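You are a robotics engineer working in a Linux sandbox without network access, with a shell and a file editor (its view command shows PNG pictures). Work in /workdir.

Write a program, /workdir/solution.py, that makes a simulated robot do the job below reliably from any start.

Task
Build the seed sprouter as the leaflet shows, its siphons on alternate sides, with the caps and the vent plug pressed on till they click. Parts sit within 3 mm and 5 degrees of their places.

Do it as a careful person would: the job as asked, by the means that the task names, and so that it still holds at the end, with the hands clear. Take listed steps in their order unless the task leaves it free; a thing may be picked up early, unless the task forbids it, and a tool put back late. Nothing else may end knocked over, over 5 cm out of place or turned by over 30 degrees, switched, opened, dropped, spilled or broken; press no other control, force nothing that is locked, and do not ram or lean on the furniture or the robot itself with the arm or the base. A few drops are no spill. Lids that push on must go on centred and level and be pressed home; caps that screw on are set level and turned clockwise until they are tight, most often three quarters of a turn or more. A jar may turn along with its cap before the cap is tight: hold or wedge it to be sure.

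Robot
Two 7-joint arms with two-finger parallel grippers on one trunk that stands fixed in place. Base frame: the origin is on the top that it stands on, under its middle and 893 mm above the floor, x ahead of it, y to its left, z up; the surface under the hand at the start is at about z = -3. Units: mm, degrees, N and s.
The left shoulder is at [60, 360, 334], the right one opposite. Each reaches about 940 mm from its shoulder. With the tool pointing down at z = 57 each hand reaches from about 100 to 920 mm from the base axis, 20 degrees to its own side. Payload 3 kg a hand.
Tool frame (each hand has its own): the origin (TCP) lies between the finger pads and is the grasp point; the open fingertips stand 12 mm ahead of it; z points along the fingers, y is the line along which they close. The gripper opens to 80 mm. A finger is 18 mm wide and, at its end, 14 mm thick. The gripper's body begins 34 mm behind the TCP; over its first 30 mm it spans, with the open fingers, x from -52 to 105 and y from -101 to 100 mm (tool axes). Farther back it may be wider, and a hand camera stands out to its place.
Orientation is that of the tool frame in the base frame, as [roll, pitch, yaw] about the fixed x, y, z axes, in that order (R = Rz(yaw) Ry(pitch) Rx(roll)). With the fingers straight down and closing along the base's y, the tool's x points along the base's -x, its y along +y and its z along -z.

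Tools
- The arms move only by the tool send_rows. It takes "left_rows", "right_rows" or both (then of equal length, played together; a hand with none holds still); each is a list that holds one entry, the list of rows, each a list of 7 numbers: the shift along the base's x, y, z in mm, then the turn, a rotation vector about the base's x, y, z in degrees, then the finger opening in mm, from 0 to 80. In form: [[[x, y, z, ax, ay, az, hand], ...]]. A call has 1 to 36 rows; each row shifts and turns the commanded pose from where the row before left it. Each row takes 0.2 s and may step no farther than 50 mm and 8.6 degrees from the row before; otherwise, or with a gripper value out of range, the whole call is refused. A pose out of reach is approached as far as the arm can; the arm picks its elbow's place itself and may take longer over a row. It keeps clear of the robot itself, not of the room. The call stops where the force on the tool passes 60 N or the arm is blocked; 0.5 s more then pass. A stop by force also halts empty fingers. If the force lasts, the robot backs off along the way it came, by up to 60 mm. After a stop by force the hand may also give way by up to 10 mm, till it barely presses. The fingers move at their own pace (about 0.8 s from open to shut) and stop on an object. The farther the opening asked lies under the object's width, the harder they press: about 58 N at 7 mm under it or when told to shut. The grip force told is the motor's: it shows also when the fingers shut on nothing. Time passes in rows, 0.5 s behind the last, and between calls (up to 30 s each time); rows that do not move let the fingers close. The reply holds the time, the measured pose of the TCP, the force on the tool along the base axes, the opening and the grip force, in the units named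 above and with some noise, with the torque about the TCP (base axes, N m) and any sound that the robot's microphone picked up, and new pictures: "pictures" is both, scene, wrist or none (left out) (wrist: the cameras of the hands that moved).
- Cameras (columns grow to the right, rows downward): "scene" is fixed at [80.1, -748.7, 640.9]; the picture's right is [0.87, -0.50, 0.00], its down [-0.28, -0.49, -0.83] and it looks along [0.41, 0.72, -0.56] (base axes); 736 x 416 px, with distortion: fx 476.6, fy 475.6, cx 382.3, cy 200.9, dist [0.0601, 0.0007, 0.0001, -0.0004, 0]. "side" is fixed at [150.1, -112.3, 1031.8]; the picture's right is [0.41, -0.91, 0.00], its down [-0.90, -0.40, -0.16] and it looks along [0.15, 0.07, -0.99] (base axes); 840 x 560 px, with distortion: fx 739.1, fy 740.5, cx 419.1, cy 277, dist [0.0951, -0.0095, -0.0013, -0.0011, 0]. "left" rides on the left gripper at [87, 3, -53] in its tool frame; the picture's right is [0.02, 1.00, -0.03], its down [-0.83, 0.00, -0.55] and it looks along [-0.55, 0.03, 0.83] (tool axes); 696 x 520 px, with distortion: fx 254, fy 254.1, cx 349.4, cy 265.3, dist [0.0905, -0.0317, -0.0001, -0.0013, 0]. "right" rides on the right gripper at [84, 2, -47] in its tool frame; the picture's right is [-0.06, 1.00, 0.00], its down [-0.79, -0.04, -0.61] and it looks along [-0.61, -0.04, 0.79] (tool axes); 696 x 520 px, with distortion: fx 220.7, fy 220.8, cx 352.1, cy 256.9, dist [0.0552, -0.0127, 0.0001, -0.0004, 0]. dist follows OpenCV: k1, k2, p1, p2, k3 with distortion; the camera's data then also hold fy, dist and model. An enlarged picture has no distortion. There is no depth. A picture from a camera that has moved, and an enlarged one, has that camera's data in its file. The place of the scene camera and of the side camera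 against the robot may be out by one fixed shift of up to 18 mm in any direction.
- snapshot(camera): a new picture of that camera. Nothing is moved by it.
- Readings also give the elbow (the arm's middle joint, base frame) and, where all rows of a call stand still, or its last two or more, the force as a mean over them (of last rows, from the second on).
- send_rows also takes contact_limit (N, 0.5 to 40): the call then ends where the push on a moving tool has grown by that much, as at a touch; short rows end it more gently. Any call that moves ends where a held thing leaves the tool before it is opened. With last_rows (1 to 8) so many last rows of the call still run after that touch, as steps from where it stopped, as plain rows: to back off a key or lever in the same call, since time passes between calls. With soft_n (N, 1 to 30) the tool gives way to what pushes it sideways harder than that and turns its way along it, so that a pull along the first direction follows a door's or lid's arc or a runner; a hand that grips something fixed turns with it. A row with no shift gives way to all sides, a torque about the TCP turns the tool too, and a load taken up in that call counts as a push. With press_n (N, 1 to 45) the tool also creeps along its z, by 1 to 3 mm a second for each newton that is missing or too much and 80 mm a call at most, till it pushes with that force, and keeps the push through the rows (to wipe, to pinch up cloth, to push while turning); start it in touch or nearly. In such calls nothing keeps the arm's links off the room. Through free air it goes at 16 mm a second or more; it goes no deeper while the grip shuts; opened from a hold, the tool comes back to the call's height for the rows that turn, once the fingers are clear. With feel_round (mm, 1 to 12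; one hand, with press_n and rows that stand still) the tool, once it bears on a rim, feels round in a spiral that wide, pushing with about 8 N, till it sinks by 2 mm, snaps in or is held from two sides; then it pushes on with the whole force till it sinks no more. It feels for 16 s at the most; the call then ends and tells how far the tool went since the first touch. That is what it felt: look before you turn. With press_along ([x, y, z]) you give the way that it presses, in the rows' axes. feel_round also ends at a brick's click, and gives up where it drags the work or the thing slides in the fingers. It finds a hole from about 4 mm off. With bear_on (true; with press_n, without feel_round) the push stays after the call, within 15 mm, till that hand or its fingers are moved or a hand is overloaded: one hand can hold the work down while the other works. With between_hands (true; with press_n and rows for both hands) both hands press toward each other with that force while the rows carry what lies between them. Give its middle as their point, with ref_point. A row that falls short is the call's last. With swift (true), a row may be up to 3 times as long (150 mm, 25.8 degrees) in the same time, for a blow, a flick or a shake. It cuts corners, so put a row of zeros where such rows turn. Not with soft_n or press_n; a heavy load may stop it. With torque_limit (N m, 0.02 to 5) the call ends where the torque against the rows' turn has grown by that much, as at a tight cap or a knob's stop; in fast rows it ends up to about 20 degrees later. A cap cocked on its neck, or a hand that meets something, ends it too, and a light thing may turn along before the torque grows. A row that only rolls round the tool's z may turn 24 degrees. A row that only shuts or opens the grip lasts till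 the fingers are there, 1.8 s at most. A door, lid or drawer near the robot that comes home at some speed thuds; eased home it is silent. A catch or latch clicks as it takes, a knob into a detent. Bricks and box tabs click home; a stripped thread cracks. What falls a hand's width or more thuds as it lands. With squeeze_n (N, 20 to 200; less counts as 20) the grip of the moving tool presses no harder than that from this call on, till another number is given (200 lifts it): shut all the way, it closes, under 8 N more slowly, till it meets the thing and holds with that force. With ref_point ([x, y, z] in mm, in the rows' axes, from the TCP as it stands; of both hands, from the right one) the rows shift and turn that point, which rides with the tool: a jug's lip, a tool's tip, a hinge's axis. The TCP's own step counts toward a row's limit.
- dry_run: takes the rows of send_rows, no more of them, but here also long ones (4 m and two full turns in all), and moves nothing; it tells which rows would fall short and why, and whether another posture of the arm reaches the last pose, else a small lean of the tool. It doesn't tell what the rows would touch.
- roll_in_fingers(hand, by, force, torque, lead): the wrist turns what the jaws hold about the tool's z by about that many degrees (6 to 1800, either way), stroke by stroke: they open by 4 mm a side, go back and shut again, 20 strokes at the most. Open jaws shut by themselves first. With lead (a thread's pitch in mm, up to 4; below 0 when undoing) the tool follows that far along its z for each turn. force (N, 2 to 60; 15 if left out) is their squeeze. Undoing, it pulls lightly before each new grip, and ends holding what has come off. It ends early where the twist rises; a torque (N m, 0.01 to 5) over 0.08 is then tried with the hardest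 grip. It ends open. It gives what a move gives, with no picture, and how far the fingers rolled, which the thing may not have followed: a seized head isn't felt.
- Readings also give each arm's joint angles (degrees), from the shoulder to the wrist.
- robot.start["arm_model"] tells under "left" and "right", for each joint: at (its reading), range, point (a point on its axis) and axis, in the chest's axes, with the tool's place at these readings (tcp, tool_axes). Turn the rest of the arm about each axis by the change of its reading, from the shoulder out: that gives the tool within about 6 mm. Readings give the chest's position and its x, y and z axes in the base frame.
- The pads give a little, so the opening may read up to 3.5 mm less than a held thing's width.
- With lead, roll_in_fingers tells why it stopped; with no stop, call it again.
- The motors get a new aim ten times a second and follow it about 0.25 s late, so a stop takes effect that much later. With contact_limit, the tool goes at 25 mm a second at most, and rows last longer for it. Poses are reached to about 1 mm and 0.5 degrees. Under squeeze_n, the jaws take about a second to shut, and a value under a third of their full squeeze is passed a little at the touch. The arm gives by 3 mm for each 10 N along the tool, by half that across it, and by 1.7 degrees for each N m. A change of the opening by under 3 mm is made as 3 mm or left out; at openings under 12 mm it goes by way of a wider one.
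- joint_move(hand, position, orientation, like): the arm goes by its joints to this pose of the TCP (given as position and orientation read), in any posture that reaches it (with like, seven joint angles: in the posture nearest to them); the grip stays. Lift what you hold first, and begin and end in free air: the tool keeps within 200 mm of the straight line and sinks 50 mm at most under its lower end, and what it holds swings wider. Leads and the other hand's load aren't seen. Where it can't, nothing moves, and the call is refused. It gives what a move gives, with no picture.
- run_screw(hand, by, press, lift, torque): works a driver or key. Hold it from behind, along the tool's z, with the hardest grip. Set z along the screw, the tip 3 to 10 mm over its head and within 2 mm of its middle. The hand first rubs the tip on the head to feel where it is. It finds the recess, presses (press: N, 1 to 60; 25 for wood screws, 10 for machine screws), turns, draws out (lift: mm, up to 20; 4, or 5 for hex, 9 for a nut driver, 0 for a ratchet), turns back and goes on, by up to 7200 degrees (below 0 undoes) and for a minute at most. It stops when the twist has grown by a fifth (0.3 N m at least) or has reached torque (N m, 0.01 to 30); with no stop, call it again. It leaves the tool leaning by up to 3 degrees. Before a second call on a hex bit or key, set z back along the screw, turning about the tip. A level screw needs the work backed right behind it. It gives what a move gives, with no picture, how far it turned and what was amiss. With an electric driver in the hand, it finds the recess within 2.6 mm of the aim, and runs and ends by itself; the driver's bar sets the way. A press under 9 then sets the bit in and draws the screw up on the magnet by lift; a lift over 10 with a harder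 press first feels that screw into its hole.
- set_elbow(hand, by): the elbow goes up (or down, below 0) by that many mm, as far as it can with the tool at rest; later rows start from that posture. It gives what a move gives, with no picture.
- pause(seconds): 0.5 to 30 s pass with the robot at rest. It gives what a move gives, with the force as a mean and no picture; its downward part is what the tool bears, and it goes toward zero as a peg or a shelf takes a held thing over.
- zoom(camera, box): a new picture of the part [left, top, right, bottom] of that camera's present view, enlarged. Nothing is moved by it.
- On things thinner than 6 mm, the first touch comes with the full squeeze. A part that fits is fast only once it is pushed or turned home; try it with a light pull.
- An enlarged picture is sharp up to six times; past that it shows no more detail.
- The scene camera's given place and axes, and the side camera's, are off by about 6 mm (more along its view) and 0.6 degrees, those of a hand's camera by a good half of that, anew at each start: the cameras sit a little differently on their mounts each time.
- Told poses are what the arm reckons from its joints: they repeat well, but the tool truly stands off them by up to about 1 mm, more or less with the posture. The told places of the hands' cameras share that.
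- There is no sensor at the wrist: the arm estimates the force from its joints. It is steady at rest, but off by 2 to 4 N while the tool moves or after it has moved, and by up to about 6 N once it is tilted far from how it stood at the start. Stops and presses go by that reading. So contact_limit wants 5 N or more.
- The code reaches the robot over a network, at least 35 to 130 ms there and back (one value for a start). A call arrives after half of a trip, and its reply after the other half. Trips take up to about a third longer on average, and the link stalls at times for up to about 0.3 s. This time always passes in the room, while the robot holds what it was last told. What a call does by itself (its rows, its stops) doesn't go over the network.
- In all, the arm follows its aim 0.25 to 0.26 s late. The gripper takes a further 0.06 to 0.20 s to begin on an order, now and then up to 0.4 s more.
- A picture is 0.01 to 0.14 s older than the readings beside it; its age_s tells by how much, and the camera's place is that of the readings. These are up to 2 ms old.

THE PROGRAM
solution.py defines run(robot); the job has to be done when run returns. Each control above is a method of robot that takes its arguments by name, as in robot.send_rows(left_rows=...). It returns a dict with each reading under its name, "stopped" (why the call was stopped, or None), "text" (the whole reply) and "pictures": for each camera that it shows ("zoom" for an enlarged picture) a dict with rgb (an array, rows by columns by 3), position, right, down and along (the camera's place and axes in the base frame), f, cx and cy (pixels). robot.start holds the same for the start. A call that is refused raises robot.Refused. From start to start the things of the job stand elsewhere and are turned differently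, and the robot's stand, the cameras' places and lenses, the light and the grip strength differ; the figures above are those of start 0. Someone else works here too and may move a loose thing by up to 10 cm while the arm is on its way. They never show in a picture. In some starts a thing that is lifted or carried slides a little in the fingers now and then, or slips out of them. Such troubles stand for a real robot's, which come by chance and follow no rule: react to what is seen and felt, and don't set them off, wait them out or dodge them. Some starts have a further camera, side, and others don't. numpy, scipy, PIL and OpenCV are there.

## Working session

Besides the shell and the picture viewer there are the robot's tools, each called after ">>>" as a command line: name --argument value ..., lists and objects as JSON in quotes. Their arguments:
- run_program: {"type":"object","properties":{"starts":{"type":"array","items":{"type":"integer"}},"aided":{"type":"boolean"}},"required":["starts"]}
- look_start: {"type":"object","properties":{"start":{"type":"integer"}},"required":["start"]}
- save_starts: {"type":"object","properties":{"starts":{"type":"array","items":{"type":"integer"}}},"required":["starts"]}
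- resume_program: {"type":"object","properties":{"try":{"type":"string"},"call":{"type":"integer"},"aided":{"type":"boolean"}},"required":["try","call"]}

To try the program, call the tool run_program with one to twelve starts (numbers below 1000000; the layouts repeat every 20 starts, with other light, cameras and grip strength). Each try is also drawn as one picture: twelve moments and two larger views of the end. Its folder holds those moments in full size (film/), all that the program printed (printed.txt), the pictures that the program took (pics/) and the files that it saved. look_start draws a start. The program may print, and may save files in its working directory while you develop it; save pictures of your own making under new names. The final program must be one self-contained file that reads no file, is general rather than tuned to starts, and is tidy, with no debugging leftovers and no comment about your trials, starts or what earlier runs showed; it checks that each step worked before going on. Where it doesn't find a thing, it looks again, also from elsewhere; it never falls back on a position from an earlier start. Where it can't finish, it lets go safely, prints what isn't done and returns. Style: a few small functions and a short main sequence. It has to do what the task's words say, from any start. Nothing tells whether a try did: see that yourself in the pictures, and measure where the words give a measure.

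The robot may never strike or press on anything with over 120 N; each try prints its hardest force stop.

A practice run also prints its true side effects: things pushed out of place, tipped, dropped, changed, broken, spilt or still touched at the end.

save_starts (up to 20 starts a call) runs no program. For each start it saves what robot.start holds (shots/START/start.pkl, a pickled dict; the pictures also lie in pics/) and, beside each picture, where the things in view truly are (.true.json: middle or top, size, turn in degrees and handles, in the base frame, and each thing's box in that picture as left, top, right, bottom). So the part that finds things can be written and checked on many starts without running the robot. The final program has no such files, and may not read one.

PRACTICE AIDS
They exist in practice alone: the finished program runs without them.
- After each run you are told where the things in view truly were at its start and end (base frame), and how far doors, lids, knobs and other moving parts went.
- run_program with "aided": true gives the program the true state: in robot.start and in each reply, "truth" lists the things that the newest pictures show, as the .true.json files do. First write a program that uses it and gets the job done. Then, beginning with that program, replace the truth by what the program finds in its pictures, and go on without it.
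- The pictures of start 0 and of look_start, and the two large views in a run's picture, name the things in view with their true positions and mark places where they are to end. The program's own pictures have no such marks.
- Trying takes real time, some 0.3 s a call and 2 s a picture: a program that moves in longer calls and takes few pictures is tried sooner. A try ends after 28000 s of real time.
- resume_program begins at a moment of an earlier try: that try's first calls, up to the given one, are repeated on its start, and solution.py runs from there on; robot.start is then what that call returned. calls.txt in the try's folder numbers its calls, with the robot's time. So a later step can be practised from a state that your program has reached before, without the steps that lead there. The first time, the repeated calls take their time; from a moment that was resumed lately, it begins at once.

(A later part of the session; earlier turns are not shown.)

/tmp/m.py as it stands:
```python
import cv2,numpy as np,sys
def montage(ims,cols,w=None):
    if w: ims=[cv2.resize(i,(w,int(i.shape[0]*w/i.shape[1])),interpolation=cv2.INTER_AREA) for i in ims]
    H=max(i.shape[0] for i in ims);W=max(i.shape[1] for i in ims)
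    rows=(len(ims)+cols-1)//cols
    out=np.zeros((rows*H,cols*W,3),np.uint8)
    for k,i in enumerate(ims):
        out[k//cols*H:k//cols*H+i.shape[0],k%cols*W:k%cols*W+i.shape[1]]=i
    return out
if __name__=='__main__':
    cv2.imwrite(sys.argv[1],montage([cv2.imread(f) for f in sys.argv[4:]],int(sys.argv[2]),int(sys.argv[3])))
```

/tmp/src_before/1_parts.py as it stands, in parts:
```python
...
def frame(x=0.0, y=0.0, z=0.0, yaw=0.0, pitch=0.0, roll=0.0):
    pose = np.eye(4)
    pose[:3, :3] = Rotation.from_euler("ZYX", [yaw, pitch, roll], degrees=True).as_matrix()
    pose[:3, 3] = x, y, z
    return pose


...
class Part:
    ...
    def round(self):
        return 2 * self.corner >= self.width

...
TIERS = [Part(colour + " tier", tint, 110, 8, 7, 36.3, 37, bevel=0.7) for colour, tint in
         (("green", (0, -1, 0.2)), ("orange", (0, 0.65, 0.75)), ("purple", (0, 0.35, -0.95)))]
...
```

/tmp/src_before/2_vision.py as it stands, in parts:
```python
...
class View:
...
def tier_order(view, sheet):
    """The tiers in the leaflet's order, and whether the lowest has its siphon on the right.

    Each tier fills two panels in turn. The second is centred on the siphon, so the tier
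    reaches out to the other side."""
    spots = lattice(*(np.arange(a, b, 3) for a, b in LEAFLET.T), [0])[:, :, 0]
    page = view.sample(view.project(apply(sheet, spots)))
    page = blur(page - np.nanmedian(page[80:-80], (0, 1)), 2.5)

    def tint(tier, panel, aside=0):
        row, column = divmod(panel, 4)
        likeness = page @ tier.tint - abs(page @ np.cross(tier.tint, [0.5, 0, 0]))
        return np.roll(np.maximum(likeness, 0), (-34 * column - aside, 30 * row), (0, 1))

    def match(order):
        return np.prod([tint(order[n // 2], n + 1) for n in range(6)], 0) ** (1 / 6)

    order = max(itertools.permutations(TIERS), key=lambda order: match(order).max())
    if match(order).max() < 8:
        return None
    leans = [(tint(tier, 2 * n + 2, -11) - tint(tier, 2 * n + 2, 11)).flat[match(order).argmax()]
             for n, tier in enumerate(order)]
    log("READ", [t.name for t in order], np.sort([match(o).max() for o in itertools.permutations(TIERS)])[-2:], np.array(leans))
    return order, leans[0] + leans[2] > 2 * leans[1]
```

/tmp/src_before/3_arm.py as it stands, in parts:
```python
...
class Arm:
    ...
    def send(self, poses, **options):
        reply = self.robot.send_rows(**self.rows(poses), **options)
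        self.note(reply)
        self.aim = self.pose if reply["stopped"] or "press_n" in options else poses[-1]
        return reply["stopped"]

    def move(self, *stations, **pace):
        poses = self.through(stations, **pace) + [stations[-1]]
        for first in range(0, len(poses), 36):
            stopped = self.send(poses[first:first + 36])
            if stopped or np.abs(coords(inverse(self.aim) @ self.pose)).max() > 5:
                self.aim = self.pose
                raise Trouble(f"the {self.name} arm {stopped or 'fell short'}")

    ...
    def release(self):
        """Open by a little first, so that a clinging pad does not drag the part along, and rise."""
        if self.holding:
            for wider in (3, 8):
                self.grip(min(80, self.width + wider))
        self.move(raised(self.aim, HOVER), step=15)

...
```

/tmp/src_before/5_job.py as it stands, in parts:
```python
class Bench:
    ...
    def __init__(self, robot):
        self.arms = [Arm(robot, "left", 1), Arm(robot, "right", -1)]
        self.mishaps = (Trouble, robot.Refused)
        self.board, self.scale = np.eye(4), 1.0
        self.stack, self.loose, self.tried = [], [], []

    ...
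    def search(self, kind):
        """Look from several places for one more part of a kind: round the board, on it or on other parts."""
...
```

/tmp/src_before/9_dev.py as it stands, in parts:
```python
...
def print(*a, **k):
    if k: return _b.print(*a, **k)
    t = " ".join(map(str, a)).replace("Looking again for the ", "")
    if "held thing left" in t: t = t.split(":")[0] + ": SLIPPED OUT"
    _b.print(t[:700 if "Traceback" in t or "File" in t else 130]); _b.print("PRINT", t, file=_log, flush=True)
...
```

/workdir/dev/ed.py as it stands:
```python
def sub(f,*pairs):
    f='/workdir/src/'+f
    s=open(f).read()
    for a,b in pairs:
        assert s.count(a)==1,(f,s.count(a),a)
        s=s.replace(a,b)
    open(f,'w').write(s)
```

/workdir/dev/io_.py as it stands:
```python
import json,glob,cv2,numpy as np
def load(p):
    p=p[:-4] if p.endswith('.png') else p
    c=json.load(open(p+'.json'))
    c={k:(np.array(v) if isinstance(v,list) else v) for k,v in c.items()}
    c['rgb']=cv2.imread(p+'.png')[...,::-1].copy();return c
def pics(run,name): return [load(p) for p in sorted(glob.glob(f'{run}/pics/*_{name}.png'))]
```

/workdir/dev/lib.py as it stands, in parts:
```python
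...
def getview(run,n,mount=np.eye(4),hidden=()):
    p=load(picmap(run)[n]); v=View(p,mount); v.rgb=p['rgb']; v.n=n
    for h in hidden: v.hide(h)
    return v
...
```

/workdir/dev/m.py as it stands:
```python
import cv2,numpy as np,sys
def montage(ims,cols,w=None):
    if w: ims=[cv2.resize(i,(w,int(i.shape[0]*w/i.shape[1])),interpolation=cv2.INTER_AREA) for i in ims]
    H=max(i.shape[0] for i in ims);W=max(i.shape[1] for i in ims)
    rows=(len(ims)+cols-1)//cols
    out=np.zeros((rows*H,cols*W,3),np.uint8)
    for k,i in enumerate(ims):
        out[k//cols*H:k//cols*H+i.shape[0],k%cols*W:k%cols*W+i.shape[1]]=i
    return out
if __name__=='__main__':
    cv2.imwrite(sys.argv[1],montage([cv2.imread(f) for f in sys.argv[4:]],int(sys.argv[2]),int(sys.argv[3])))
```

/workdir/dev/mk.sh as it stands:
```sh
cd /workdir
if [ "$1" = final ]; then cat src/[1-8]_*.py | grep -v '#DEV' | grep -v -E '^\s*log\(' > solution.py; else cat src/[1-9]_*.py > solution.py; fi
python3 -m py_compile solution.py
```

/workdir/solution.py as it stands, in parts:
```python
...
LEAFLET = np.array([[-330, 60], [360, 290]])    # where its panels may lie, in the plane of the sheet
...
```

View /tmp/o.png

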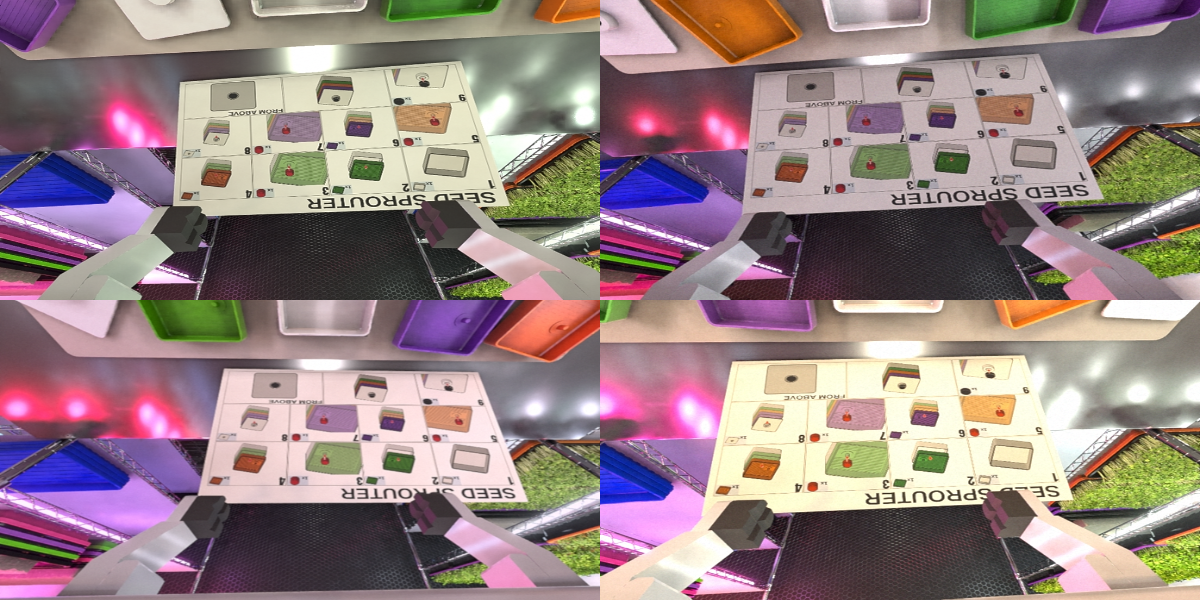

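```bash
cd /workdir && cat dev/lib.py | head -40; ls runs/030_start130/pics | head -24 | tr '\n' ' '; sed -n 1,25p dev/ov.py
```

```text
import sys,glob,pickle,re,os
sys.path.insert(0,'/workdir/dev')
for f in sorted(glob.glob('/workdir/src/[1-8]_*.py')): exec(compile(open(f).read(),f,'exec'))
from io_ import load
from m import montage
from truth import things
np.set_printoptions(precision=2,suppress=True,linewidth=200)
def picmap(run):
    calls=[int(l.split()[0]) for l in open(f'{run}/calls.txt') if re.search('zoom|snapshot',l)]
    fs=sorted([f for f in glob.glob(f'{run}/pics/*.png') if not os.path.basename(f).startswith('000_')],key=lambda f:int(os.path.basename(f).split('_')[0]))
    return dict(zip(calls[len(calls)-len(fs):],fs))
def getview(run,n,mount=np.eye(4),hidden=()):
    p=load(picmap(run)[n]); v=View(p,mount); v.rgb=p['rgb']; v.n=n
    for h in hidden: v.hide(h)
    return v
def fits(run): return pickle.load(open(f'{run}/fits.pkl','rb'))
def mkpart(d): return Part(**{k:v for k,v in d.items() if k in Part.__dataclass_fields__})
def entry(run,n,name=None):
    e=[e for e in fits(run) if e['who']!='cand' and e['views'][0][0]==n and (name is None or name in e['part']['name'])][0]
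    return e,mkpart(e['part']),[getview(run,*v) for v in e['views']]
def dots(im,px,col,r=1):
    for p in px.reshape(-1,2):
        if np.all(np.abs(p)<5000): cv2.circle(im,tuple(np.int32(np.round(p*16))),16*r,col,-1,cv2.LINE_AA,4)
def overlay(v,part,reach=0.8):
    im=v.rgb[...,::-1].copy(); im[np.isnan(v.lab[...,0])]//=2
    pts,out,edges,fall=silhouette(v,part,reach)[:4]
    dots(im,v.project(part.at(pts)),(255,255,0),2); dots(im,edges,(0,255,255),1)
    return im
000_left.json 000_left.png 000_right.json 000_right.png 000_scene.json 000_scene.png 000_side.json 000_side.png 001_left.json 001_left.png 002_right.json 002_right.png 007_left.json 007_left.png 009_left.json 009_left.png 012_left.json 012_left.png 014_left.json 014_left.png 017_left.json 017_left.png 019_left.json 019_left.png import sys; sys.path.insert(0,'/workdir/dev')
from lib import *
ims=[]
for a in sys.argv[3:]:
    if '_' in a: run='/workdir/runs/'+a; continue
    n=int(a)
    try: e,p,vs=entry(run,n); im=overlay(vs[0],replace(p,pose=e["new"],stance=e.get("stance",p.stance)))
    except IndexError: im=getview(run,n).rgb[...,::-1].copy()
    cv2.putText(im,run.split('start')[1]+':'+a,(5,30),0,1,(255,255,0),2); ims.append(im)
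cv2.imwrite('/tmp/o.png',montage(ims,int(sys.argv[1]),int(sys.argv[2])))
```

```bash
cd /workdir && cat > dev/leaf.py <<'E'
import sys; sys.path.insert(0,'/workdir/dev')
import lib
from lib import *
def cases(pats):
  for pat in pats:
    for run in sorted(glob.glob(f'/workdir/runs/{pat}*')):
        if not os.path.exists(run+'/log.txt'): continue
        mount=dish=None; n=0; ok=False
        for l in open(run+'/log.txt'):
            m=re.match(r'\s+(\d+) ',l)
            if m: n=int(m[1])
            if l.startswith('mount') and mount is None: mount=frame(*np.array(re.search(r'\[(.*)\]',l)[1].split(),float))
            if l.startswith('fit find_dish'): dish=np.array(re.search(r'q [\d.]+ \[([^\]]*)\]',l)[1].split(),float)
            if l.startswith('READ'): ok=True; break
        if ok and dish is not None:
            board=frame(*dish[:3],(dish[3]+45)%90-135)
            yield run.split('/')[-1],getview(run,n+1,mount),board@frame(0,142,-5,roll=60)
if __name__=='__main__':
    R=[]
    for name,view,sheet in cases(sys.argv[1:]):
        def log(*a):
            L=sys._getframe(1).f_locals; ms=sorted(((L['match'](o).max(),''.join(t.name[0] for t in o),np.unravel_index(L['match'](o).argmax(),L['page'].shape[:2])) for o in itertools.permutations(TIERS)))[::-1]
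            R.append((round(float(ms[0][0]/ms[1][0]),2),name,[(round(float(m[0]),1),m[1],*map(int,m[2])) for m in ms[:2]],a[-1]))
        lib.log=log
        tier_order(view,sheet)
    for r in sorted(R,key=lambda r:r[0])[:8]: print(*r)
    a=np.array([r[2][0][2:] for r in R]); print(len(R),a.min(0),a.max(0))
E
python3 dev/leaf.py 018 019 020 021 023 026 030
```

```text
1.76 018_start4 [(16.8, 'gop', 50, 54), (9.5, 'pgo', 154, 40)] [  6.85 -15.38   7.23]
1.96 020_start7 [(18.5, 'gop', 44, 54), (9.4, 'pgo', 141, 58)] [ 18.02 -14.43  18.4 ]
2.05 030_start127 [(17.2, 'gop', 44, 53), (8.4, 'pgo', 131, 59)] [ 16.71 -13.76  17.05]
2.14 023_start4 [(15.9, 'gop', 50, 54), (7.4, 'pgo', 154, 40)] [  6.15 -14.95   7.02]
2.28 026_start113 [(21.1, 'gop', 36, 51), (9.3, 'opg', 229, 12)] [ 19.39 -20.29  22.28]
2.43 030_start130 [(9.1, 'gop', 55, 56), (3.7, 'pog', 196, 30)] [ 12.59 -19.85  19.22]
2.61 019_start7 [(18.6, 'gop', 44, 54), (7.1, 'ogp', 161, 29)] [ 18.13 -14.76  18.24]
2.63 019_start9 [(17.6, 'gop', 84, 52), (6.7, 'opg', 47, 11)] [ 15.27 -18.92  18.51]
54 [36 51] [97 59]
```

```bash
cd /workdir && python3 - <<'E'
import sys; sys.path.insert(0,'dev')
from ed import sub
sub('2_vision.py',
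('''        return np.prod([tint(order[n // 2], n + 1) for n in range(6)], 0) ** (1 / 6)
''','''        """How well the panels show this order, for each place of the first panel."""
        upper_left = (spots[..., 0] < LEAFLET[:, 0].mean()) & (spots[..., 1] > LEAFLET[:, 1].mean())
        return upper_left * np.prod([tint(order[n // 2], n + 1) for n in range(6)], 0) ** (1 / 6)
'''),
('''    order = max(itertools.permutations(TIERS), key=lambda order: match(order).max())
    if match(order).max() < 8:
''','''    *_, rival, order = sorted(itertools.permutations(TIERS), key=lambda order: match(order).max())
    if match(order).max() < max(5, 1.3 * match(rival).max()):
'''))
sub('5_job.py',('self.mishaps = (Trouble, robot.Refused)','self.mishaps = (Trouble, robot.Refused, ValueError, cv2.error)'))
E
python3 dev/leaf.py 018 019 020 021 023 026 030; sh dev/mk.sh; grep -n "^SABOTAGE\|^TIP" solution.py
```

```text
5.7 021_start105 [(12.3, 'gop', 65, 55), (2.1, 'opg', 81, 76)] [  8.97 -27.16   9.63]
6.81 030_start130 [(9.1, 'gop', 55, 56), (1.3, 'gpo', 35, 46)] [ 12.59 -19.85  19.22]
8.84 023_start107 [(17.2, 'gop', 44, 54), (1.9, 'pog', 24, 76)] [ 16.26 -12.9   18.04]
9.2 021_start107 [(17.2, 'gop', 44, 54), (1.9, 'pog', 10, 75)] [ 16.32 -13.4   18.1 ]
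12.08 020_start9 [(17.7, 'gop', 84, 52), (1.5, 'opg', 114, 69)] [ 15.89 -19.02  18.93]
13.92 026_start112 [(14.7, 'gop', 97, 58), (1.1, 'pgo', 48, 48)] [ 15.13 -10.98  15.04]
16.25 030_start122 [(14.4, 'gop', 67, 58), (0.9, 'pog', 67, 72)] [ 17.02 -18.79  17.95]
16.57 019_start6 [(14.4, 'gop', 57, 56), (0.9, 'pgo', 11, 41)] [  6.08 -15.45   6.76]
54 [36 51] [97 59]
1043:SABOTAGE = {}
1060:TIP = {}/workdir/dev/leaf.py:23: RuntimeWarning: divide by zero encountered in scalar divide
  R.append((round(float(ms[0][0]/ms[1][0]),2),name,[(round(float(m[0]),1),m[1],*map(int,m[2])) for m in ms[:2]],a[-1]))
```

>>> run_program --starts '[2012,2013,2014,2015,2016,2017,2018,2019,2020,2021,2022,2023]'

```text
start 2012: the program ran to its end; ended at 591 s after 360 calls; force stops 0; side effects: none; picture: runs/031_start2012/film.png
truly, at the start (base frame, mm): sprouting tier middle [374.0, 200.0, 19.0], turned 79.0 degrees; sprouting tier middle [303.0, -79.0, 19.0], turned 66.0 degrees; sprouting tier middle [391.0, 351.0, 19.0], turned -103.0 degrees; sprouter lid middle [248.0, -241.0, 14.0], turned -172.0 degrees; siphon cap middle [268.0, 274.0, 9.0], turned -90.0 degrees; siphon cap middle [250.0, 226.0, 9.0], turned -99.0 degrees; siphon cap middle [184.0, -79.0, 9.0], turned 96.0 degrees; vent plug middle [168.0, -182.0, 12.0], turned -29.0 degrees; misting bottle trigger middle [366.0, 628.0, 177.0], turned to -0.0 degrees (shut 0.0, open 20.0); misting bottle middle [338.0, 639.0, 107.0], turned 158.0 degrees; sprouter leaflet middle [527.0, -89.0, 124.0], turned -100.0 degrees; drip dish middle [317.0, 67.0, 25.0], turned -102.0 degrees; sprouter kit board middle [288.0, 74.0, 2.0], turned -102.0 degrees
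truly, at the end (base frame, mm): sprouting tier middle [317.0, 67.0, 61.0], turned -102.0 degrees; sprouting tier middle [318.0, 66.0, 90.0], turned 78.0 degrees; sprouting tier middle [317.0, 67.0, 120.0], turned -103.0 degrees; sprouter lid middle [317.0, 66.0, 145.0], turned -102.0 degrees; siphon cap middle [312.0, 42.0, 62.0], turned 153.0 degrees; siphon cap middle [323.0, 91.0, 91.0], turned -81.0 degrees; siphon cap middle [312.0, 42.0, 121.0], turned 176.0 degrees; vent plug middle [317.0, 66.0, 160.0], turned 1.0 degrees; misting bottle trigger middle [366.0, 628.0, 177.0], turned to -0.0 degrees (shut 0.0, open 20.0); misting bottle middle [338.0, 639.0, 107.0], turned 158.0 degrees
truly, parts that move: misting bottle trigger turns from 0 (shut) to 20 (open) degrees: -0 at the start, -0 to -0 on the way, -0 at the end
The sprouter is built.

start 2013: the program ran to its end; ended at 648 s after 388 calls; force stops 0; side effects: none; picture: runs/031_start2013/film.png
truly, at the start (base frame, mm): sprouting tier middle [333.0, 255.0, 19.0], turned 103.0 degrees; sprouting tier middle [412.0, -338.0, 19.0], turned 62.0 degrees; sprouting tier middle [352.0, 113.0, 19.0], turned 110.0 degrees; sprouter lid middle [375.0, -200.0, 14.0], turned 97.0 degrees; siphon cap middle [210.0, 150.0, 9.0], turned -58.0 degrees; siphon cap middle [229.0, 76.0, 9.0], turned 119.0 degrees; siphon cap middle [251.0, -220.0, 9.0], turned 120.0 degrees; vent plug middle [257.0, -369.0, 12.0], turned -170.0 degrees; sprouter leaflet middle [551.0, 54.0, 119.0], turned -84.0 degrees; drip dish middle [341.0, -46.0, 25.0], turned -83.0 degrees; sprouter kit board middle [312.0, -49.0, 2.0], turned -83.0 degrees; misting bottle trigger middle [203.0, 500.0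, 177.0], turned to -0.0 degrees (shut 0.0, open 20.0)
truly, at the end (base frame, mm): sprouting tier middle [341.0, -46.0, 61.0], turned -83.0 degrees; sprouting tier middle [342.0, -46.0, 90.0], turned 97.0 degrees; sprouting tier middle [342.0, -46.0, 120.0], turned -83.0 degrees; sprouter lid middle [342.0, -46.0, 144.0], turned 97.0 degrees; siphon cap middle [344.0, -72.0, 61.0], turned -165.0 degrees; siphon cap middle [338.0, -21.0, 91.0], turned 38.0 degrees; siphon cap middle [345.0, -71.0, 120.0], turned 160.0 degrees; vent plug middle [342.0, -46.0, 160.0], turned -90.0 degrees; misting bottle trigger middle [203.0, 500.0, 177.0], turned to -0.0 degrees (shut 0.0, open 20.0); misting bottle middle [173.0, 501.0, 107.0], turned 177.0 degrees
truly, parts that move: misting bottle trigger turns from 0 (shut) to 20 (open) degrees: -0 at the start, -0 to -0 on the way, -0 at the end
The sprouter is built.

start 2014: the program ran to its end; ended at 608 s after 358 calls; force stops 0; side effects: none; picture: runs/031_start2014/film.png
truly, at the start (base frame, mm): sprouting tier middle [467.0, 400.0, 20.0], turned 85.0 degrees; sprouting tier middle [366.0, -21.0, 20.0], turned 83.0 degrees; sprouting tier middle [418.0, 241.0, 20.0], turned -10.0 degrees; sprouter lid middle [328.0, -179.0, 15.0], turned 132.0 degrees; siphon cap middle [311.0, 322.0, 11.0], turned -107.0 degrees; siphon cap middle [300.0, 265.0, 11.0], turned -36.0 degrees; siphon cap middle [251.0, -14.0, 11.0], turned 137.0 degrees; vent plug middle [222.0, -135.0, 13.0], turned -89.0 degrees; misting bottle trigger middle [432.0, 676.0, 179.0], turned to -0.0 degrees (shut 0.0, open 20.0); sprouter leaflet middle [596.0, 54.0, 124.0], turned -107.0 degrees; misting bottle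 middle [404.0, 688.0, 109.0], turned 157.0 degrees; drip dish middle [370.0, 117.0, 27.0], turned -103.0 degrees; sprouter kit board middle [342.0, 124.0, 4.0], turned -103.0 degrees
truly, at the end (base frame, mm): sprouting tier middle [372.0, 118.0, 62.0], turned -103.0 degrees; sprouting tier middle [372.0, 117.0, 92.0], turned 76.0 degrees; sprouting tier middle [371.0, 116.0, 121.0], turned -104.0 degrees; sprouter lid middle [371.0, 117.0, 145.0], turned 76.0 degrees; siphon cap middle [366.0, 93.0, 63.0], turned -131.0 degrees; siphon cap middle [378.0, 141.0, 92.0], turned -113.0 degrees; siphon cap middle [365.0, 92.0, 122.0], turned 136.0 degrees; vent plug middle [371.0, 117.0, 161.0], turned -49.0 degrees; misting bottle trigger middle [432.0, 676.0, 179.0], turned to -0.0 degrees (shut 0.0, open 20.0); misting bottle middle [404.0, 688.0, 109.0], turned 157.0 degrees
truly, parts that move: misting bottle trigger turns from 0 (shut) to 20 (open) degrees: -0 at the start, -0 to -0 on the way, -0 at the end
The sprouter is built.

start 2015: the program ran to its end; ended at 634 s after 376 calls; force stops 0; side effects: none; picture: runs/031_start2015/film.png
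truly, at the start (base frame, mm): sprouting tier middle [358.0, 128.0, 24.0], turned -27.0 degrees; sprouting tier middle [418.0, -351.0, 24.0], turned 174.0 degrees; sprouting tier middle [325.0, 276.0, 24.0], turned 93.0 degrees; sprouter lid middle [420.0, -179.0, 19.0], turned -17.0 degrees; siphon cap middle [249.0, 144.0, 14.0], turned -35.0 degrees; siphon cap middle [245.0, 99.0, 14.0], turned -28.0 degrees; siphon cap middle [313.0, -193.0, 14.0], turned -5.0 degrees; vent plug middle [312.0, -349.0, 19.0], turned -81.0 degrees; sprouter leaflet middle [608.0, -39.0, 126.0], turned -85.0 degrees; drip dish middle [368.0, -32.0, 30.0], turned -81.0 degrees; sprouter kit board middle [338.0, -37.0, 7.0], turned -81.0 degrees; misting bottle middle [180.0, 509.0, 112.0], turned 179.0 degrees
truly, at the end (base frame, mm): sprouting tier middle [368.0, -32.0, 67.0], turned -81.0 degrees; sprouting tier middle [368.0, -32.0, 97.0], turned 99.0 degrees; sprouting tier middle [368.0, -32.0, 127.0], turned -81.0 degrees; sprouter lid middle [367.0, -32.0, 152.0], turned -81.0 degrees; siphon cap middle [372.0, -58.0, 67.0], turned -59.0 degrees; siphon cap middle [364.0, -7.0, 97.0], turned -25.0 degrees; siphon cap middle [372.0, -58.0, 127.0], turned -90.0 degrees; vent plug middle [367.0, -32.0, 167.0], turned -61.0 degrees; misting bottle middle [180.0, 509.0, 112.0], turned 179.0 degrees
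cap: the cap is no longer where it was
The sprouter is built.

start 2016: the program ran to its end; ended at 632 s after 364 calls; force stops 0; side effects: none; picture: runs/031_start2016/film.png
truly, at the start (base frame, mm): sprouting tier middle [373.0, -228.0, 21.0], turned -101.0 degrees; sprouting tier middle [368.0, 60.0, 21.0], turned 84.0 degrees; sprouting tier middle [367.0, 188.0, 21.0], turned 88.0 degrees; sprouter lid middle [364.0, -377.0, 16.0], turned -13.0 degrees; siphon cap middle [240.0, 121.0, 11.0], turned -80.0 degrees; siphon cap middle [251.0, 52.0, 11.0], turned -13.0 degrees; siphon cap middle [261.0, -238.0, 11.0], turned -77.0 degrees; vent plug middle [222.0, -370.0, 13.0], turned 48.0 degrees; sprouter leaflet middle [576.0, -154.0, 125.0], turned -93.0 degrees; drip dish middle [345.0, -89.0, 27.0], turned -90.0 degrees; sprouter kit board middle [316.0, -89.0, 4.0], turned -90.0 degrees
truly, at the end (base frame, mm): sprouting tier middle [346.0, -89.0, 63.0], turned -91.0 degrees; sprouting tier middle [346.0, -89.0, 92.0], turned 89.0 degrees; sprouting tier middle [346.0, -89.0, 121.0], turned -92.0 degrees; sprouter lid middle [345.0, -90.0, 146.0], turned -2.0 degrees; siphon cap middle [346.0, -114.0, 63.0], turned -1.0 degrees; siphon cap middle [347.0, -64.0, 92.0], turned 25.0 degrees; siphon cap middle [345.0, -115.0, 122.0], turned -19.0 degrees; vent plug middle [345.0, -90.0, 161.0], turned 137.0 degrees; misting bottle trigger middle [279.0, 469.0, 179.0], turned to -0.0 degrees (shut 0.0, open 20.0); misting bottle middle [250.0, 475.0, 109.0], turned 170.0 degrees
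truly, parts that move: misting bottle trigger turns from 0 (shut) to 20 (open) degrees: -0 at the start, -0 to -0 on the way, -0 at the end
The sprouter is built.

start 2017: the program ran to its end; ended at 648 s after 378 calls; force stops 0; side effects: none; picture: runs/031_start2017/film.png
truly, at the start (base frame, mm): sprouting tier middle [367.0, -275.0, 19.0], turned -27.0 degrees; sprouting tier middle [370.0, 53.0, 19.0], turned 65.0 degrees; sprouting tier middle [364.0, 201.0, 19.0], turned -104.0 degrees; sprouter lid middle [377.0, -419.0, 14.0], turned -89.0 degrees; siphon cap middle [256.0, 73.0, 10.0], turned -167.0 degrees; siphon cap middle [261.0, 30.0, 10.0], turned 154.0 degrees; siphon cap middle [265.0, -245.0, 10.0], turned 50.0 degrees; vent plug middle [253.0, -411.0, 14.0], turned -90.0 degrees; sprouter leaflet middle [578.0, -63.0, 118.0], turned -90.0 degrees; drip dish middle [356.0, -106.0, 26.0], turned -90.0 degrees; sprouter kit board middle [326.0, -107.0, 2.0], turned -90.0 degrees
truly, at the end (base frame, mm): sprouting tier middle [357.0, -106.0, 62.0], turned -90.0 degrees; sprouting tier middle [357.0, -106.0, 92.0], turned 90.0 degrees; sprouting tier middle [358.0, -106.0, 122.0], turned -90.0 degrees; sprouter lid middle [357.0, -107.0, 147.0], turned 0.0 degrees; siphon cap middle [358.0, -131.0, 64.0], turned 93.0 degrees; siphon cap middle [357.0, -80.0, 92.0], turned 170.0 degrees; siphon cap middle [358.0, -132.0, 122.0], turned 102.0 degrees; vent plug middle [357.0, -107.0, 163.0], turned 100.0 degrees; misting bottle trigger middle [283.0, 452.0, 177.0], turned to -0.0 degrees (shut 0.0, open 20.0); misting bottle middle [253.0, 457.0, 107.0], turned 170.0 degrees
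truly, parts that move: misting bottle trigger turns from 0 (shut) to 20 (open) degrees: -0 at the start, -0 to -0 on the way, -0 at the end
The sprouter is built.

start 2018: the program ran to its end; ended at 674 s after 406 calls; force stops 0; side effects: none; picture: runs/031_start2018/film.png
truly, at the start (base frame, mm): sprouting tier middle [378.0, -225.0, 25.0], turned 179.0 degrees; sprouting tier middle [335.0, 87.0, 25.0], turned -172.0 degrees; sprouting tier middle [311.0, 241.0, 25.0], turned 98.0 degrees; sprouter lid middle [382.0, -359.0, 20.0], turned -1.0 degrees; siphon cap middle [211.0, 105.0, 16.0], turned -55.0 degrees; siphon cap middle [212.0, 72.0, 16.0], turned 140.0 degrees; siphon cap middle [263.0, -227.0, 16.0], turned -16.0 degrees; vent plug middle [251.0, -353.0, 18.0], turned 37.0 degrees; sprouter leaflet middle [579.0, -32.0, 131.0], turned -83.0 degrees; drip dish middle [335.0, -57.0, 31.0], turned -82.0 degrees; sprouter kit board middle [306.0, -61.0, 8.0], turned -82.0 degrees
truly, at the end (base frame, mm): sprouting tier middle [337.0, -57.0, 67.0], turned -82.0 degrees; sprouting tier middle [336.0, -57.0, 96.0], turned 98.0 degrees; sprouting tier middle [336.0, -57.0, 126.0], turned -82.0 degrees; sprouter lid middle [335.0, -57.0, 150.0], turned 8.0 degrees; siphon cap middle [340.0, -82.0, 68.0], turned -34.0 degrees; siphon cap middle [333.0, -32.0, 97.0], turned 40.0 degrees; siphon cap middle [340.0, -82.0, 126.0], turned 44.0 degrees; vent plug middle [335.0, -57.0, 166.0], turned 88.0 degrees; misting bottle trigger middle [192.0, 487.0, 183.0], turned to -0.0 degrees (shut 0.0, open 20.0); misting bottle middle [162.0, 488.0, 114.0], turned 178.0 degrees
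truly, parts that move: misting bottle trigger turns from 0 (shut) to 20 (open) degrees: -0 at the start, -0 to -0 on the way, -0 at the end
The sprouter is built.

start 2019: the program ran to its end; ended at 625 s after 383 calls; force stops 0; side effects: none; picture: runs/031_start2019/film.png
truly, at the start (base frame, mm): sprouting tier middle [341.0, 215.0, 19.0], turned 77.0 degrees; sprouting tier middle [352.0, 59.0, 19.0], turned 95.0 degrees; sprouting tier middle [365.0, -257.0, 19.0], turned -102.0 degrees; sprouter lid middle [340.0, -401.0, 14.0], turned -70.0 degrees; siphon cap middle [221.0, 106.0, 9.0], turned 64.0 degrees; siphon cap middle [237.0, 34.0, 9.0], turned 104.0 degrees; siphon cap middle [238.0, -276.0, 9.0], turned 131.0 degrees; vent plug middle [249.0, -396.0, 14.0], turned -87.0 degrees; sprouter leaflet middle [570.0, -31.0, 116.0], turned -90.0 degrees; drip dish middle [334.0, -93.0, 25.0], turned -87.0 degrees; sprouter kit board middle [305.0, -95.0, 2.0], turned -87.0 degrees
truly, at the end (base frame, mm): sprouting tier middle [335.0, -94.0, 60.0], turned -87.0 degrees; sprouting tier middle [334.0, -93.0, 90.0], turned 93.0 degrees; sprouting tier middle [334.0, -93.0, 119.0], turned -87.0 degrees; sprouter lid middle [334.0, -94.0, 143.0], turned -87.0 degrees; siphon cap middle [336.0, -119.0, 61.0], turned 25.0 degrees; siphon cap middle [333.0, -68.0, 91.0], turned 46.0 degrees; siphon cap middle [335.0, -118.0, 119.0], turned 171.0 degrees; vent plug middle [334.0, -94.0, 159.0], turned 93.0 degrees; misting bottle trigger middle [232.0, 460.0, 177.0], turned to -0.0 degrees (shut 0.0, open 20.0); misting bottle middle [202.0, 463.0, 107.0], turned 173.0 degrees
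truly, parts that move: misting bottle trigger turns from 0 (shut) to 20 (open) degrees: -0 at the start, -0 to -0 on the way, -0 at the end
The sprouter is built.

start 2020: the program ran to its end; ended at 620 s after 353 calls; force stops 0; side effects: none; picture: runs/031_start2020/film.png
truly, at the start (base frame, mm): sprouting tier middle [425.0, -354.0, 24.0], turned 74.0 degrees; sprouting tier middle [393.0, -183.0, 24.0], turned -159.0 degrees; sprouting tier middle [316.0, 273.0, 24.0], turned 95.0 degrees; sprouter lid middle [346.0, 120.0, 19.0], turned -173.0 degrees; siphon cap middle [231.0, 124.0, 14.0], turned 105.0 degrees; siphon cap middle [226.0, 91.0, 14.0], turned 44.0 degrees; siphon cap middle [284.0, -218.0, 14.0], turned -168.0 degrees; vent plug middle [323.0, -354.0, 17.0], turned 9.0 degrees; sprouter leaflet middle [565.0, -15.0, 124.0], turned -81.0 degrees; drip dish middle [350.0, -47.0, 30.0], turned -81.0 degrees; sprouter kit board middle [321.0, -52.0, 7.0], turned -81.0 degrees
truly, at the end (base frame, mm): sprouting tier middle [351.0, -47.0, 67.0], turned -81.0 degrees; sprouting tier middle [351.0, -47.0, 96.0], turned 99.0 degrees; sprouting tier middle [351.0, -48.0, 126.0], turned -81.0 degrees; sprouter lid middle [351.0, -47.0, 151.0], turned -171.0 degrees; siphon cap middle [355.0, -72.0, 67.0], turned 140.0 degrees; siphon cap middle [346.0, -21.0, 97.0], turned -34.0 degrees; siphon cap middle [355.0, -73.0, 127.0], turned -109.0 degrees; vent plug middle [351.0, -47.0, 167.0], turned 18.0 degrees; misting bottle trigger middle [188.0, 492.0, 182.0], turned to -0.0 degrees (shut 0.0, open 20.0); misting bottle middle [158.0, 492.0, 112.0], turned 179.0 degrees
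truly, parts that move: misting bottle trigger turns from 0 (shut) to 20 (open) degrees: -0 at the start, -0 to -0 on the way, -0 at the end
The sprouter is built.

start 2021: the program ran to its end; ended at 684 s after 390 calls; force stops 0; side effects: none; picture: runs/031_start2021/film.png
truly, at the start (base frame, mm): sprouting tier middle [411.0, 169.0, 17.0], turned -82.0 degrees; sprouting tier middle [431.0, 329.0, 17.0], turned 73.0 degrees; sprouting tier middle [368.0, -132.0, 17.0], turned 86.0 degrees; sprouter lid middle [345.0, -268.0, 12.0], turned 178.0 degrees; siphon cap middle [304.0, 231.0, 7.0], turned 39.0 degrees; siphon cap middle [293.0, 187.0, 7.0], turned 126.0 degrees; siphon cap middle [227.0, -118.0, 7.0], turned 8.0 degrees; vent plug middle [211.0, -251.0, 11.0], turned -99.0 degrees; misting bottle trigger middle [383.0, 592.0, 175.0], turned to -0.0 degrees (shut 0.0, open 20.0); sprouter leaflet middle [594.0, 19.0, 119.0], turned -98.0 degrees; misting bottle middle [355.0, 602.0, 105.0], turned 161.0 degrees
truly, at the end (base frame, mm): sprouting tier middle [364.0, 29.0, 59.0], turned -99.0 degrees; sprouting tier middle [363.0, 30.0, 89.0], turned 81.0 degrees; sprouting tier middle [363.0, 30.0, 119.0], turned -99.0 degrees; sprouter lid middle [362.0, 31.0, 143.0], turned -99.0 degrees; siphon cap middle [360.0, 4.0, 60.0], turned 66.0 degrees; siphon cap middle [367.0, 55.0, 90.0], turned 66.0 degrees; siphon cap middle [359.0, 4.0, 119.0], turned 12.0 degrees; vent plug middle [362.0, 31.0, 159.0], turned -50.0 degrees; misting bottle middle [355.0, 602.0, 105.0], turned 161.0 degrees
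truly, parts that move: misting bottle trigger turns from 0 (shut) to 20 (open) degrees: -0 at the start, -0 to -0 on the way, -0 at the end
cap: SLIPPED OUT
The sprouter is built.

start 2022: the program ran to its end; ended at 653 s after 402 calls; force stops 0; side effects: none; picture: runs/031_start2022/film.png
truly, at the start (base frame, mm): sprouting tier middle [346.0, -332.0, 17.0], turned 179.0 degrees; sprouting tier middle [394.0, 84.0, 17.0], turned -76.0 degrees; sprouting tier middle [422.0, 224.0, 17.0], turned 17.0 degrees; sprouter lid middle [355.0, -194.0, 12.0], turned 8.0 degrees; siphon cap middle [273.0, 172.0, 8.0], turned -169.0 degrees; siphon cap middle [262.0, 114.0, 8.0], turned 81.0 degrees; siphon cap middle [210.0, -214.0, 8.0], turned -146.0 degrees; vent plug middle [214.0, -345.0, 12.0], turned 102.0 degrees; sprouter leaflet middle [598.0, -100.0, 119.0], turned -97.0 degrees; drip dish middle [352.0, -55.0, 24.0], turned -96.0 degrees; sprouter kit board middle [322.0, -51.0, 0.0], turned -96.0 degrees
truly, at the end (base frame, mm): sprouting tier middle [353.0, -55.0, 60.0], turned -96.0 degrees; sprouting tier middle [352.0, -56.0, 90.0], turned 83.0 degrees; sprouting tier middle [352.0, -55.0, 120.0], turned -97.0 degrees; sprouter lid middle [352.0, -54.0, 145.0], turned -7.0 degrees; siphon cap middle [350.0, -81.0, 61.0], turned -69.0 degrees; siphon cap middle [355.0, -30.0, 90.0], turned 82.0 degrees; siphon cap middle [349.0, -81.0, 120.0], turned -106.0 degrees; vent plug middle [352.0, -54.0, 160.0], turned -161.0 degrees
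truly, parts that move: misting bottle trigger turns from 0 (shut) to 20 (open) degrees: -0 at the start, -0 to -0 on the way, -0 at the end
purple tier: SLIPPED OUT
The sprouter is built.

start 2023: the program ran to its end; ended at 619 s after 372 calls; force stops 0; side effects: none; picture: runs/031_start2023/film.png
truly, at the start (base frame, mm): sprouting tier middle [432.0, -335.0, 17.0], turned -47.0 degrees; sprouting tier middle [401.0, -187.0, 17.0], turned 113.0 degrees; sprouting tier middle [329.0, 125.0, 17.0], turned 105.0 degrees; sprouter lid middle [297.0, 261.0, 12.0], turned 93.0 degrees; siphon cap middle [191.0, 143.0, 8.0], turned 97.0 degrees; siphon cap middle [213.0, 75.0, 8.0], turned 17.0 degrees; siphon cap middle [278.0, -225.0, 8.0], turned -60.0 degrees; vent plug middle [294.0, -328.0, 10.0], turned -68.0 degrees; sprouter leaflet middle [568.0, -25.0, 118.0], turned -77.0 degrees; drip dish middle [342.0, -36.0, 24.0], turned -77.0 degrees; sprouter kit board middle [314.0, -42.0, 0.0], turned -77.0 degrees
truly, at the end (base frame, mm): sprouting tier middle [343.0, -35.0, 59.0], turned -76.0 degrees; sprouting tier middle [343.0, -36.0, 89.0], turned 104.0 degrees; sprouting tier middle [343.0, -35.0, 118.0], turned -76.0 degrees; sprouter lid middle [342.0, -35.0, 143.0], turned 104.0 degrees; siphon cap middle [349.0, -60.0, 60.0], turned 177.0 degrees; siphon cap middle [337.0, -11.0, 89.0], turned -63.0 degrees; siphon cap middle [349.0, -60.0, 119.0], turned -19.0 degrees; vent plug middle [342.0, -35.0, 158.0], turned -37.0 degrees; misting bottle trigger middle [144.0, 491.0, 175.0], turned to -0.0 degrees (shut 0.0, open 20.0)
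truly, parts that move: misting bottle trigger turns from 0 (shut) to 20 (open) degrees: -0 at the start, -0 to -0 on the way, -0 at the end
green tier: the green tier is no longer where it was
The sprouter is built.
```

```bash
cd /workdir && grep -m1 -B5 -A24 "^GAP cap" runs/031_start2017/log.txt | sed -E 's/ q \[[^]]*\]//' | cut -c1-170; echo; grep -E "^(GAP cap|RESULT cap|PRESSED)" runs/031_start2017/log.txt | cut -c1-120; echo;  grep -E "^(GAP cap|RESULT cap|PRESSED)|heard" runs/026_start113/log.txt | sed -E 's/ q \[[^]]*\]//'| cut -c1-170
```

```text
fit <genexpr> cap [121] score 0.91 q 1.0 [ 356.1  -134.02   98.75  170.26    0.2    -0.1 ] d [-0.13  0.01  0.25 -0.   -0.   -0.  ] 109.54
fit <genexpr> cap [121] score 1.0 q 1.0 [ 356.17 -134.04   98.76  170.26    0.2    -0.1 ] d [-0.07  0.01  0.01 -0.   -0.   -0.  ] 109.54
SLID cap [-0.02 -0.21  0.27 -0.    0.    0.  ] 15.8
   122 195.2 send_ r  [355.9, -134.3, 98.4] F [0.9, -0.2, -0.1] w 15.8 
   123 197.5 send_ r {'contact_limit': 12} [357.0, -133.1, 70.0] F [0.3, -0.5, -0.7] w 15.8 {'stopped': 'contact'}
GAP cap [ 0.15  0.27  1.28 -0.1   0.   -0.2 ] 0 [ 0.3 -0.5 -0.7]
   124 198.7 send_ r  [356.9, -133.2, 69.9] F [0.0, -0.5, -0.9] w 18.8 
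   125 200.6 send_ r  [357.0, -133.1, 69.9] F [-0.1, -0.4, -1.0] w 27.1 
   126 202.2 send_ r  [356.1, -133.7, 129.6] F [0.7, -0.7, -1.7] w 27.1 
   127 205.5 send_ r  [397.6, -119.3, 157.5] F [1.0, -0.3, -0.4] w 27.1 
   128 207.2 send_ r  [397.6, -119.3, 157.5] F [1.0, -0.5, -0.4] w 79.9 
fit inspect cap [129] score 0.99 q 1.0 [ 356.99 -132.99   55.02  170.36    0.      0.  ] d [ 0.49  0.25  1.45 -0.    0.    0.  ] 109.54
RESULT cap right [ 0.49  0.25  1.45 -0.    0.    0.  ] 1.0
   130 210.8 send_ r  [357.7, -133.8, 128.9] F [0.7, 0.2, 0.9] w 79.9 
   131 212.7 send_ r  [357.3, -134.2, 128.7] F [0.8, 0.2, 0.0] w 0.0 
   132 214.1 send_ r  [356.6, -133.4, 113.9] F [0.8, -1.5, 0.4] w 0.0 
   133 216.3 send_ r {'contact_limit': 12} [357.3, -133.2, 85.1] F [0.1, 0.0, -0.6] w 0.0 {'stopped': 'contact', 'heard': 'snap'}
DRAG [0. 0. 0.] [ 0.1  0.  -0.6]
PRESSED [0. 0. 0. 0. 0. 0.] 1 [ 0.1  0.  -0.6]
   134 217.3 send_ r  [357.4, -133.2, 85.1] F [0.4, -0.2, 0.3] w 0.0 
   135 219.0 send_ r  [356.4, -133.5, 144.9] F [0.6, -1.2, -0.8] w 0.0 
   136 222.4 send_ r  [398.1, -118.4, 159.2] F [1.0, -0.7, 0.0] w 0.0 
   137 224.5 send_ r  [398.1, -118.4, 159.2] F [1.1, -0.7, 0.1] w 79.9 
fit inspect cap [138] score 0.99 q 1.0 [ 357.42 -132.75   55.39  170.36    0.      0.  ] d [-0.39 -0.31  0.36 -0.    0.    0.  ] 109.54
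RESULT cap right [-0.39 -0.31  0.36 -0.    0.    0.  ] 1.0
   139 227.1 send_ r  [430.1, -259.4, 268.1] F [1.6, 0.5, -1.1] w 79.9 
   140 229.6 send_ r  [469.6, -469.9, 399.7] F [0.4, -0.5, -1.0] w 79.9 
   141 230.9 joint r  [469.6, -470.1, 400.4] F [0.2, -0.4, -1.6] w 79.9 
   142 dry left_rows every row is in reach
PLAN orange tier left [ 17.    53.27  28.84 180.     0.     0.  ]

GAP cap [ 0.15  0.27  1.28 -0.1   0.   -0.2 ] 0 [ 0.3 -0.5 -0.7]
RESULT cap right [ 0.49  0.25  1.45 -0.    0.    0.  ] 1.0
PRESSED [0. 0. 0. 0. 0. 0.] 1 [ 0.1  0.  -0.6]
RESULT cap right [-0.39 -0.31  0.36 -0.    0.    0.  ] 1.0
GAP cap [ 0.1   0.98  1.63  0.    0.   -0.3 ] 0 [-0.1  0.3  0.7]
RESULT cap right [-1.28  0.11  1.75 -0.   -0.    0.  ] 0.89
PRESSED [ 0.   0.2 -1.6  0.  -0.2 -0.5] 1 [-1.8 -4.2 32.2]
RESULT cap right [ 0.17  0.59 -0.54 -0.    0.   -0.  ] 0.94
GAP cap [ 0.51 -0.81  1.31 -0.05 -0.09  0.31] 0 [1.1 0.2 1.6]
RESULT cap left [ 0.67  0.06  0.98 -0.    0.   -0.  ] 1.0
PRESSED [-0.2  0.  -1.3  0.  -0.2  0.4] 1 [-0.6  0.3 17.5]
RESULT cap left [-0.09 -0.14 -0.82  0.   -0.   -0.  ] 1.0
PRESSED [ 0.   0.1 -1.7 -0.  -0.8 -0.3] 1 [ 0.8 -0.9 38.2]

   209 340.8 send_ r {'contact_limit': 12} [344.7, -70.8, 68.8] F [-0.7, -0.9, -0.5] w 16.0 {'stopped': 'contact', 'heard': 'snap'}
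GAP cap [ 0.03  0.58  0.03  0.05 -0.1  -0.1 ] 1 [-0.7 -0.9 -0.5]
RESULT cap right [-0.03 -0.26  0.33 -0.   -0.    0.  ] 1.0
GAP cap [-1.05  0.52  0.94 -0.27 -0.    0.11] 0 [ 1. -1. -1.]
RESULT cap right [ 1.56 -0.47  1.48 -0.    0.    0.  ] 1.0
   335 554.4 send_ r {'contact_limit': 12} [335.9, -20.3, 113.1] F [-0.9, -0.1, -0.4] w 0.0 {'stopped': 'contact', 'heard': 'snap'}
PRESSED [-0.67 -0.28 -0.42  0.22 -0.   -0.2 ] 1 [-0.9 -0.1 -0.4]
RESULT cap right [-0.79 -0.2   0.06 -0.   -0.   -0.  ] 1.0
GAP cap [-0.36 -0.02  0.65  0.12 -0.09 -0.01] 0 [-0.8  0.6  2. ]
RESULT cap left [-0.37  0.1   0.7   0.   -0.   -0.  ] 1.0
   408 683.7 send_ l  [344.3, -71.2, 141.2] F [-1.8, -1.3, 15.9] w 0.0 {'heard': 'snap'}
PRESSED [-0.41 -0.25 -0.81 -0.07 -0.3   0.3 ] 1 [-1.8 -1.3 15.9]
RESULT cap left [-0.73  1.05 -0.57  0.   -0.   -0.  ] 1.0
   523 868.9 send_ l  [342.0, -46.5, 182.7] F [2.1, 1.7, 32.1] w 0.0 {'heard': 'snap'}
PRESSED [ 1.11 -1.3  -0.98 -0.   -0.1   0.5 ] 1 [ 2.1  1.7 32.1]
```

```bash
cd /workdir && cat src/1_parts.py src/2_vision.py src/3_arm.py > solution.py && cat >> solution.py <<'E'


def run(robot):
    np.set_printoptions(suppress=True, precision=1)
    arm = Arm(robot, "right", -1)
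    arm.opening, arm.clicks = 0, 0
    def show(t):
        r = robot.snapshot(camera="right")
        print(t, arm.pose[:3, 3], arm.force, arm.clicks, [t["foot_top_z"] for t in r["truth"] if isinstance(t, dict) and t["name"][-3:] == "cap" and t["centre"][2] > 40])
    show("start")
    touch = arm.pose
    for _ in range(14):
        if arm.force[2] < 48:
            arm.send([frame(*(touch - arm.pose)[:2, 3] + 0.08 * arm.force[:2], -2) @ arm.aim]); show("press")
    arm.move(touch, step=4); show("back")
    arm.release(); show("up")
E
```

```text
(no output)
```

>>> resume_program --try "031_start2017" --call 133 --aided true

```text
start 2017: the program ran to its end; ended at 230 s after 26 calls; force stops 0; side effects: none; picture: runs/032_start2017/film.png
truly, at the start (base frame, mm): sprouting tier middle [367.0, -275.0, 19.0], turned -27.0 degrees; sprouting tier middle [370.0, 53.0, 19.0], turned 65.0 degrees; sprouting tier middle [364.0, 201.0, 19.0], turned -104.0 degrees; sprouter lid middle [377.0, -419.0, 14.0], turned -89.0 degrees; siphon cap middle [256.0, 73.0, 10.0], turned -167.0 degrees; siphon cap middle [261.0, 30.0, 10.0], turned 154.0 degrees; siphon cap middle [265.0, -245.0, 10.0], turned 50.0 degrees; vent plug middle [253.0, -411.0, 14.0], turned -90.0 degrees; sprouter leaflet middle [578.0, -63.0, 118.0], turned -90.0 degrees; drip dish middle [356.0, -106.0, 26.0], turned -90.0 degrees; sprouter kit board middle [326.0, -107.0, 2.0], turned -90.0 degrees
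truly, at the end (base frame, mm): sprouting tier middle [356.0, -106.0, 62.0], turned -90.0 degrees; sprouting tier middle [370.0, 53.0, 19.0], turned 65.0 degrees; sprouting tier middle [364.0, 201.0, 19.0], turned -104.0 degrees; sprouter lid middle [377.0, -419.0, 14.0], turned -89.0 degrees; siphon cap middle [356.0, -131.0, 64.0], turned 93.0 degrees; siphon cap middle [261.0, 30.0, 10.0], turned 154.0 degrees; siphon cap middle [265.0, -245.0, 10.0], turned 50.0 degrees; vent plug middle [253.0, -411.0, 14.0], turned -90.0 degrees; drip dish middle [357.0, -106.0, 26.0], turned -90.0 degrees; sprouter kit board middle [326.0, -107.0, 2.0], turned -90.0 degrees; sprouter leaflet middle [578.0, -63.0, 118.0], turned -90.0 degrees; misting bottle middle [253.0, 457.0, 107.0], turned 170.0 degrees
start [ 357.4 -133.2   85. ] [ 0.1  0.  -0.6] 0 [[55.0, 73.0]]
press [ 357.2 -132.9   84.9] [ 0.9 -2.4  5. ] 0 [[55.0, 73.0]]
press [ 357.3 -132.9   84.9] [-1.2 -0.7 10.3] 0 [[55.0, 73.0]]
press [ 357.4 -132.9   84.8] [-2.7 -1.7 15.9] 0 [[55.0, 73.0]]
press [ 357.4 -133.    84.8] [-3.1 -0.7 20.9] 0 [[55.0, 73.0]]
press [ 357.5 -132.9   84.7] [-4.6 -1.9 26.8] 0 [[55.0, 73.0]]
press [ 357.6 -133.    84.7] [-4.8 -0.6 31.7] 0 [[55.0, 73.0]]
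press [ 357.7 -133.    84.6] [-6.1 -1.6 37.5] 0 [[55.0, 73.0]]
press [ 357.7 -133.    84.6] [-3.2 -2.2 42. ] 0 [[55.0, 73.0]]
press [ 357.8 -133.    84.5] [-3.5 -1.1 47.5] 0 [[55.0, 73.0]]
press [ 357.8 -133.    84.5] [-2.5 -3.3 52.4] 0 [[55.0, 73.0]]
back [ 356.7 -133.    84.7] [ 0.8 -1.7  2.4] 0 [[55.0, 73.0]]
up [ 356.3 -133.5  144.7] [ 0.9 -0.7 -2.6] 0 [[55.0, 73.0]]
```

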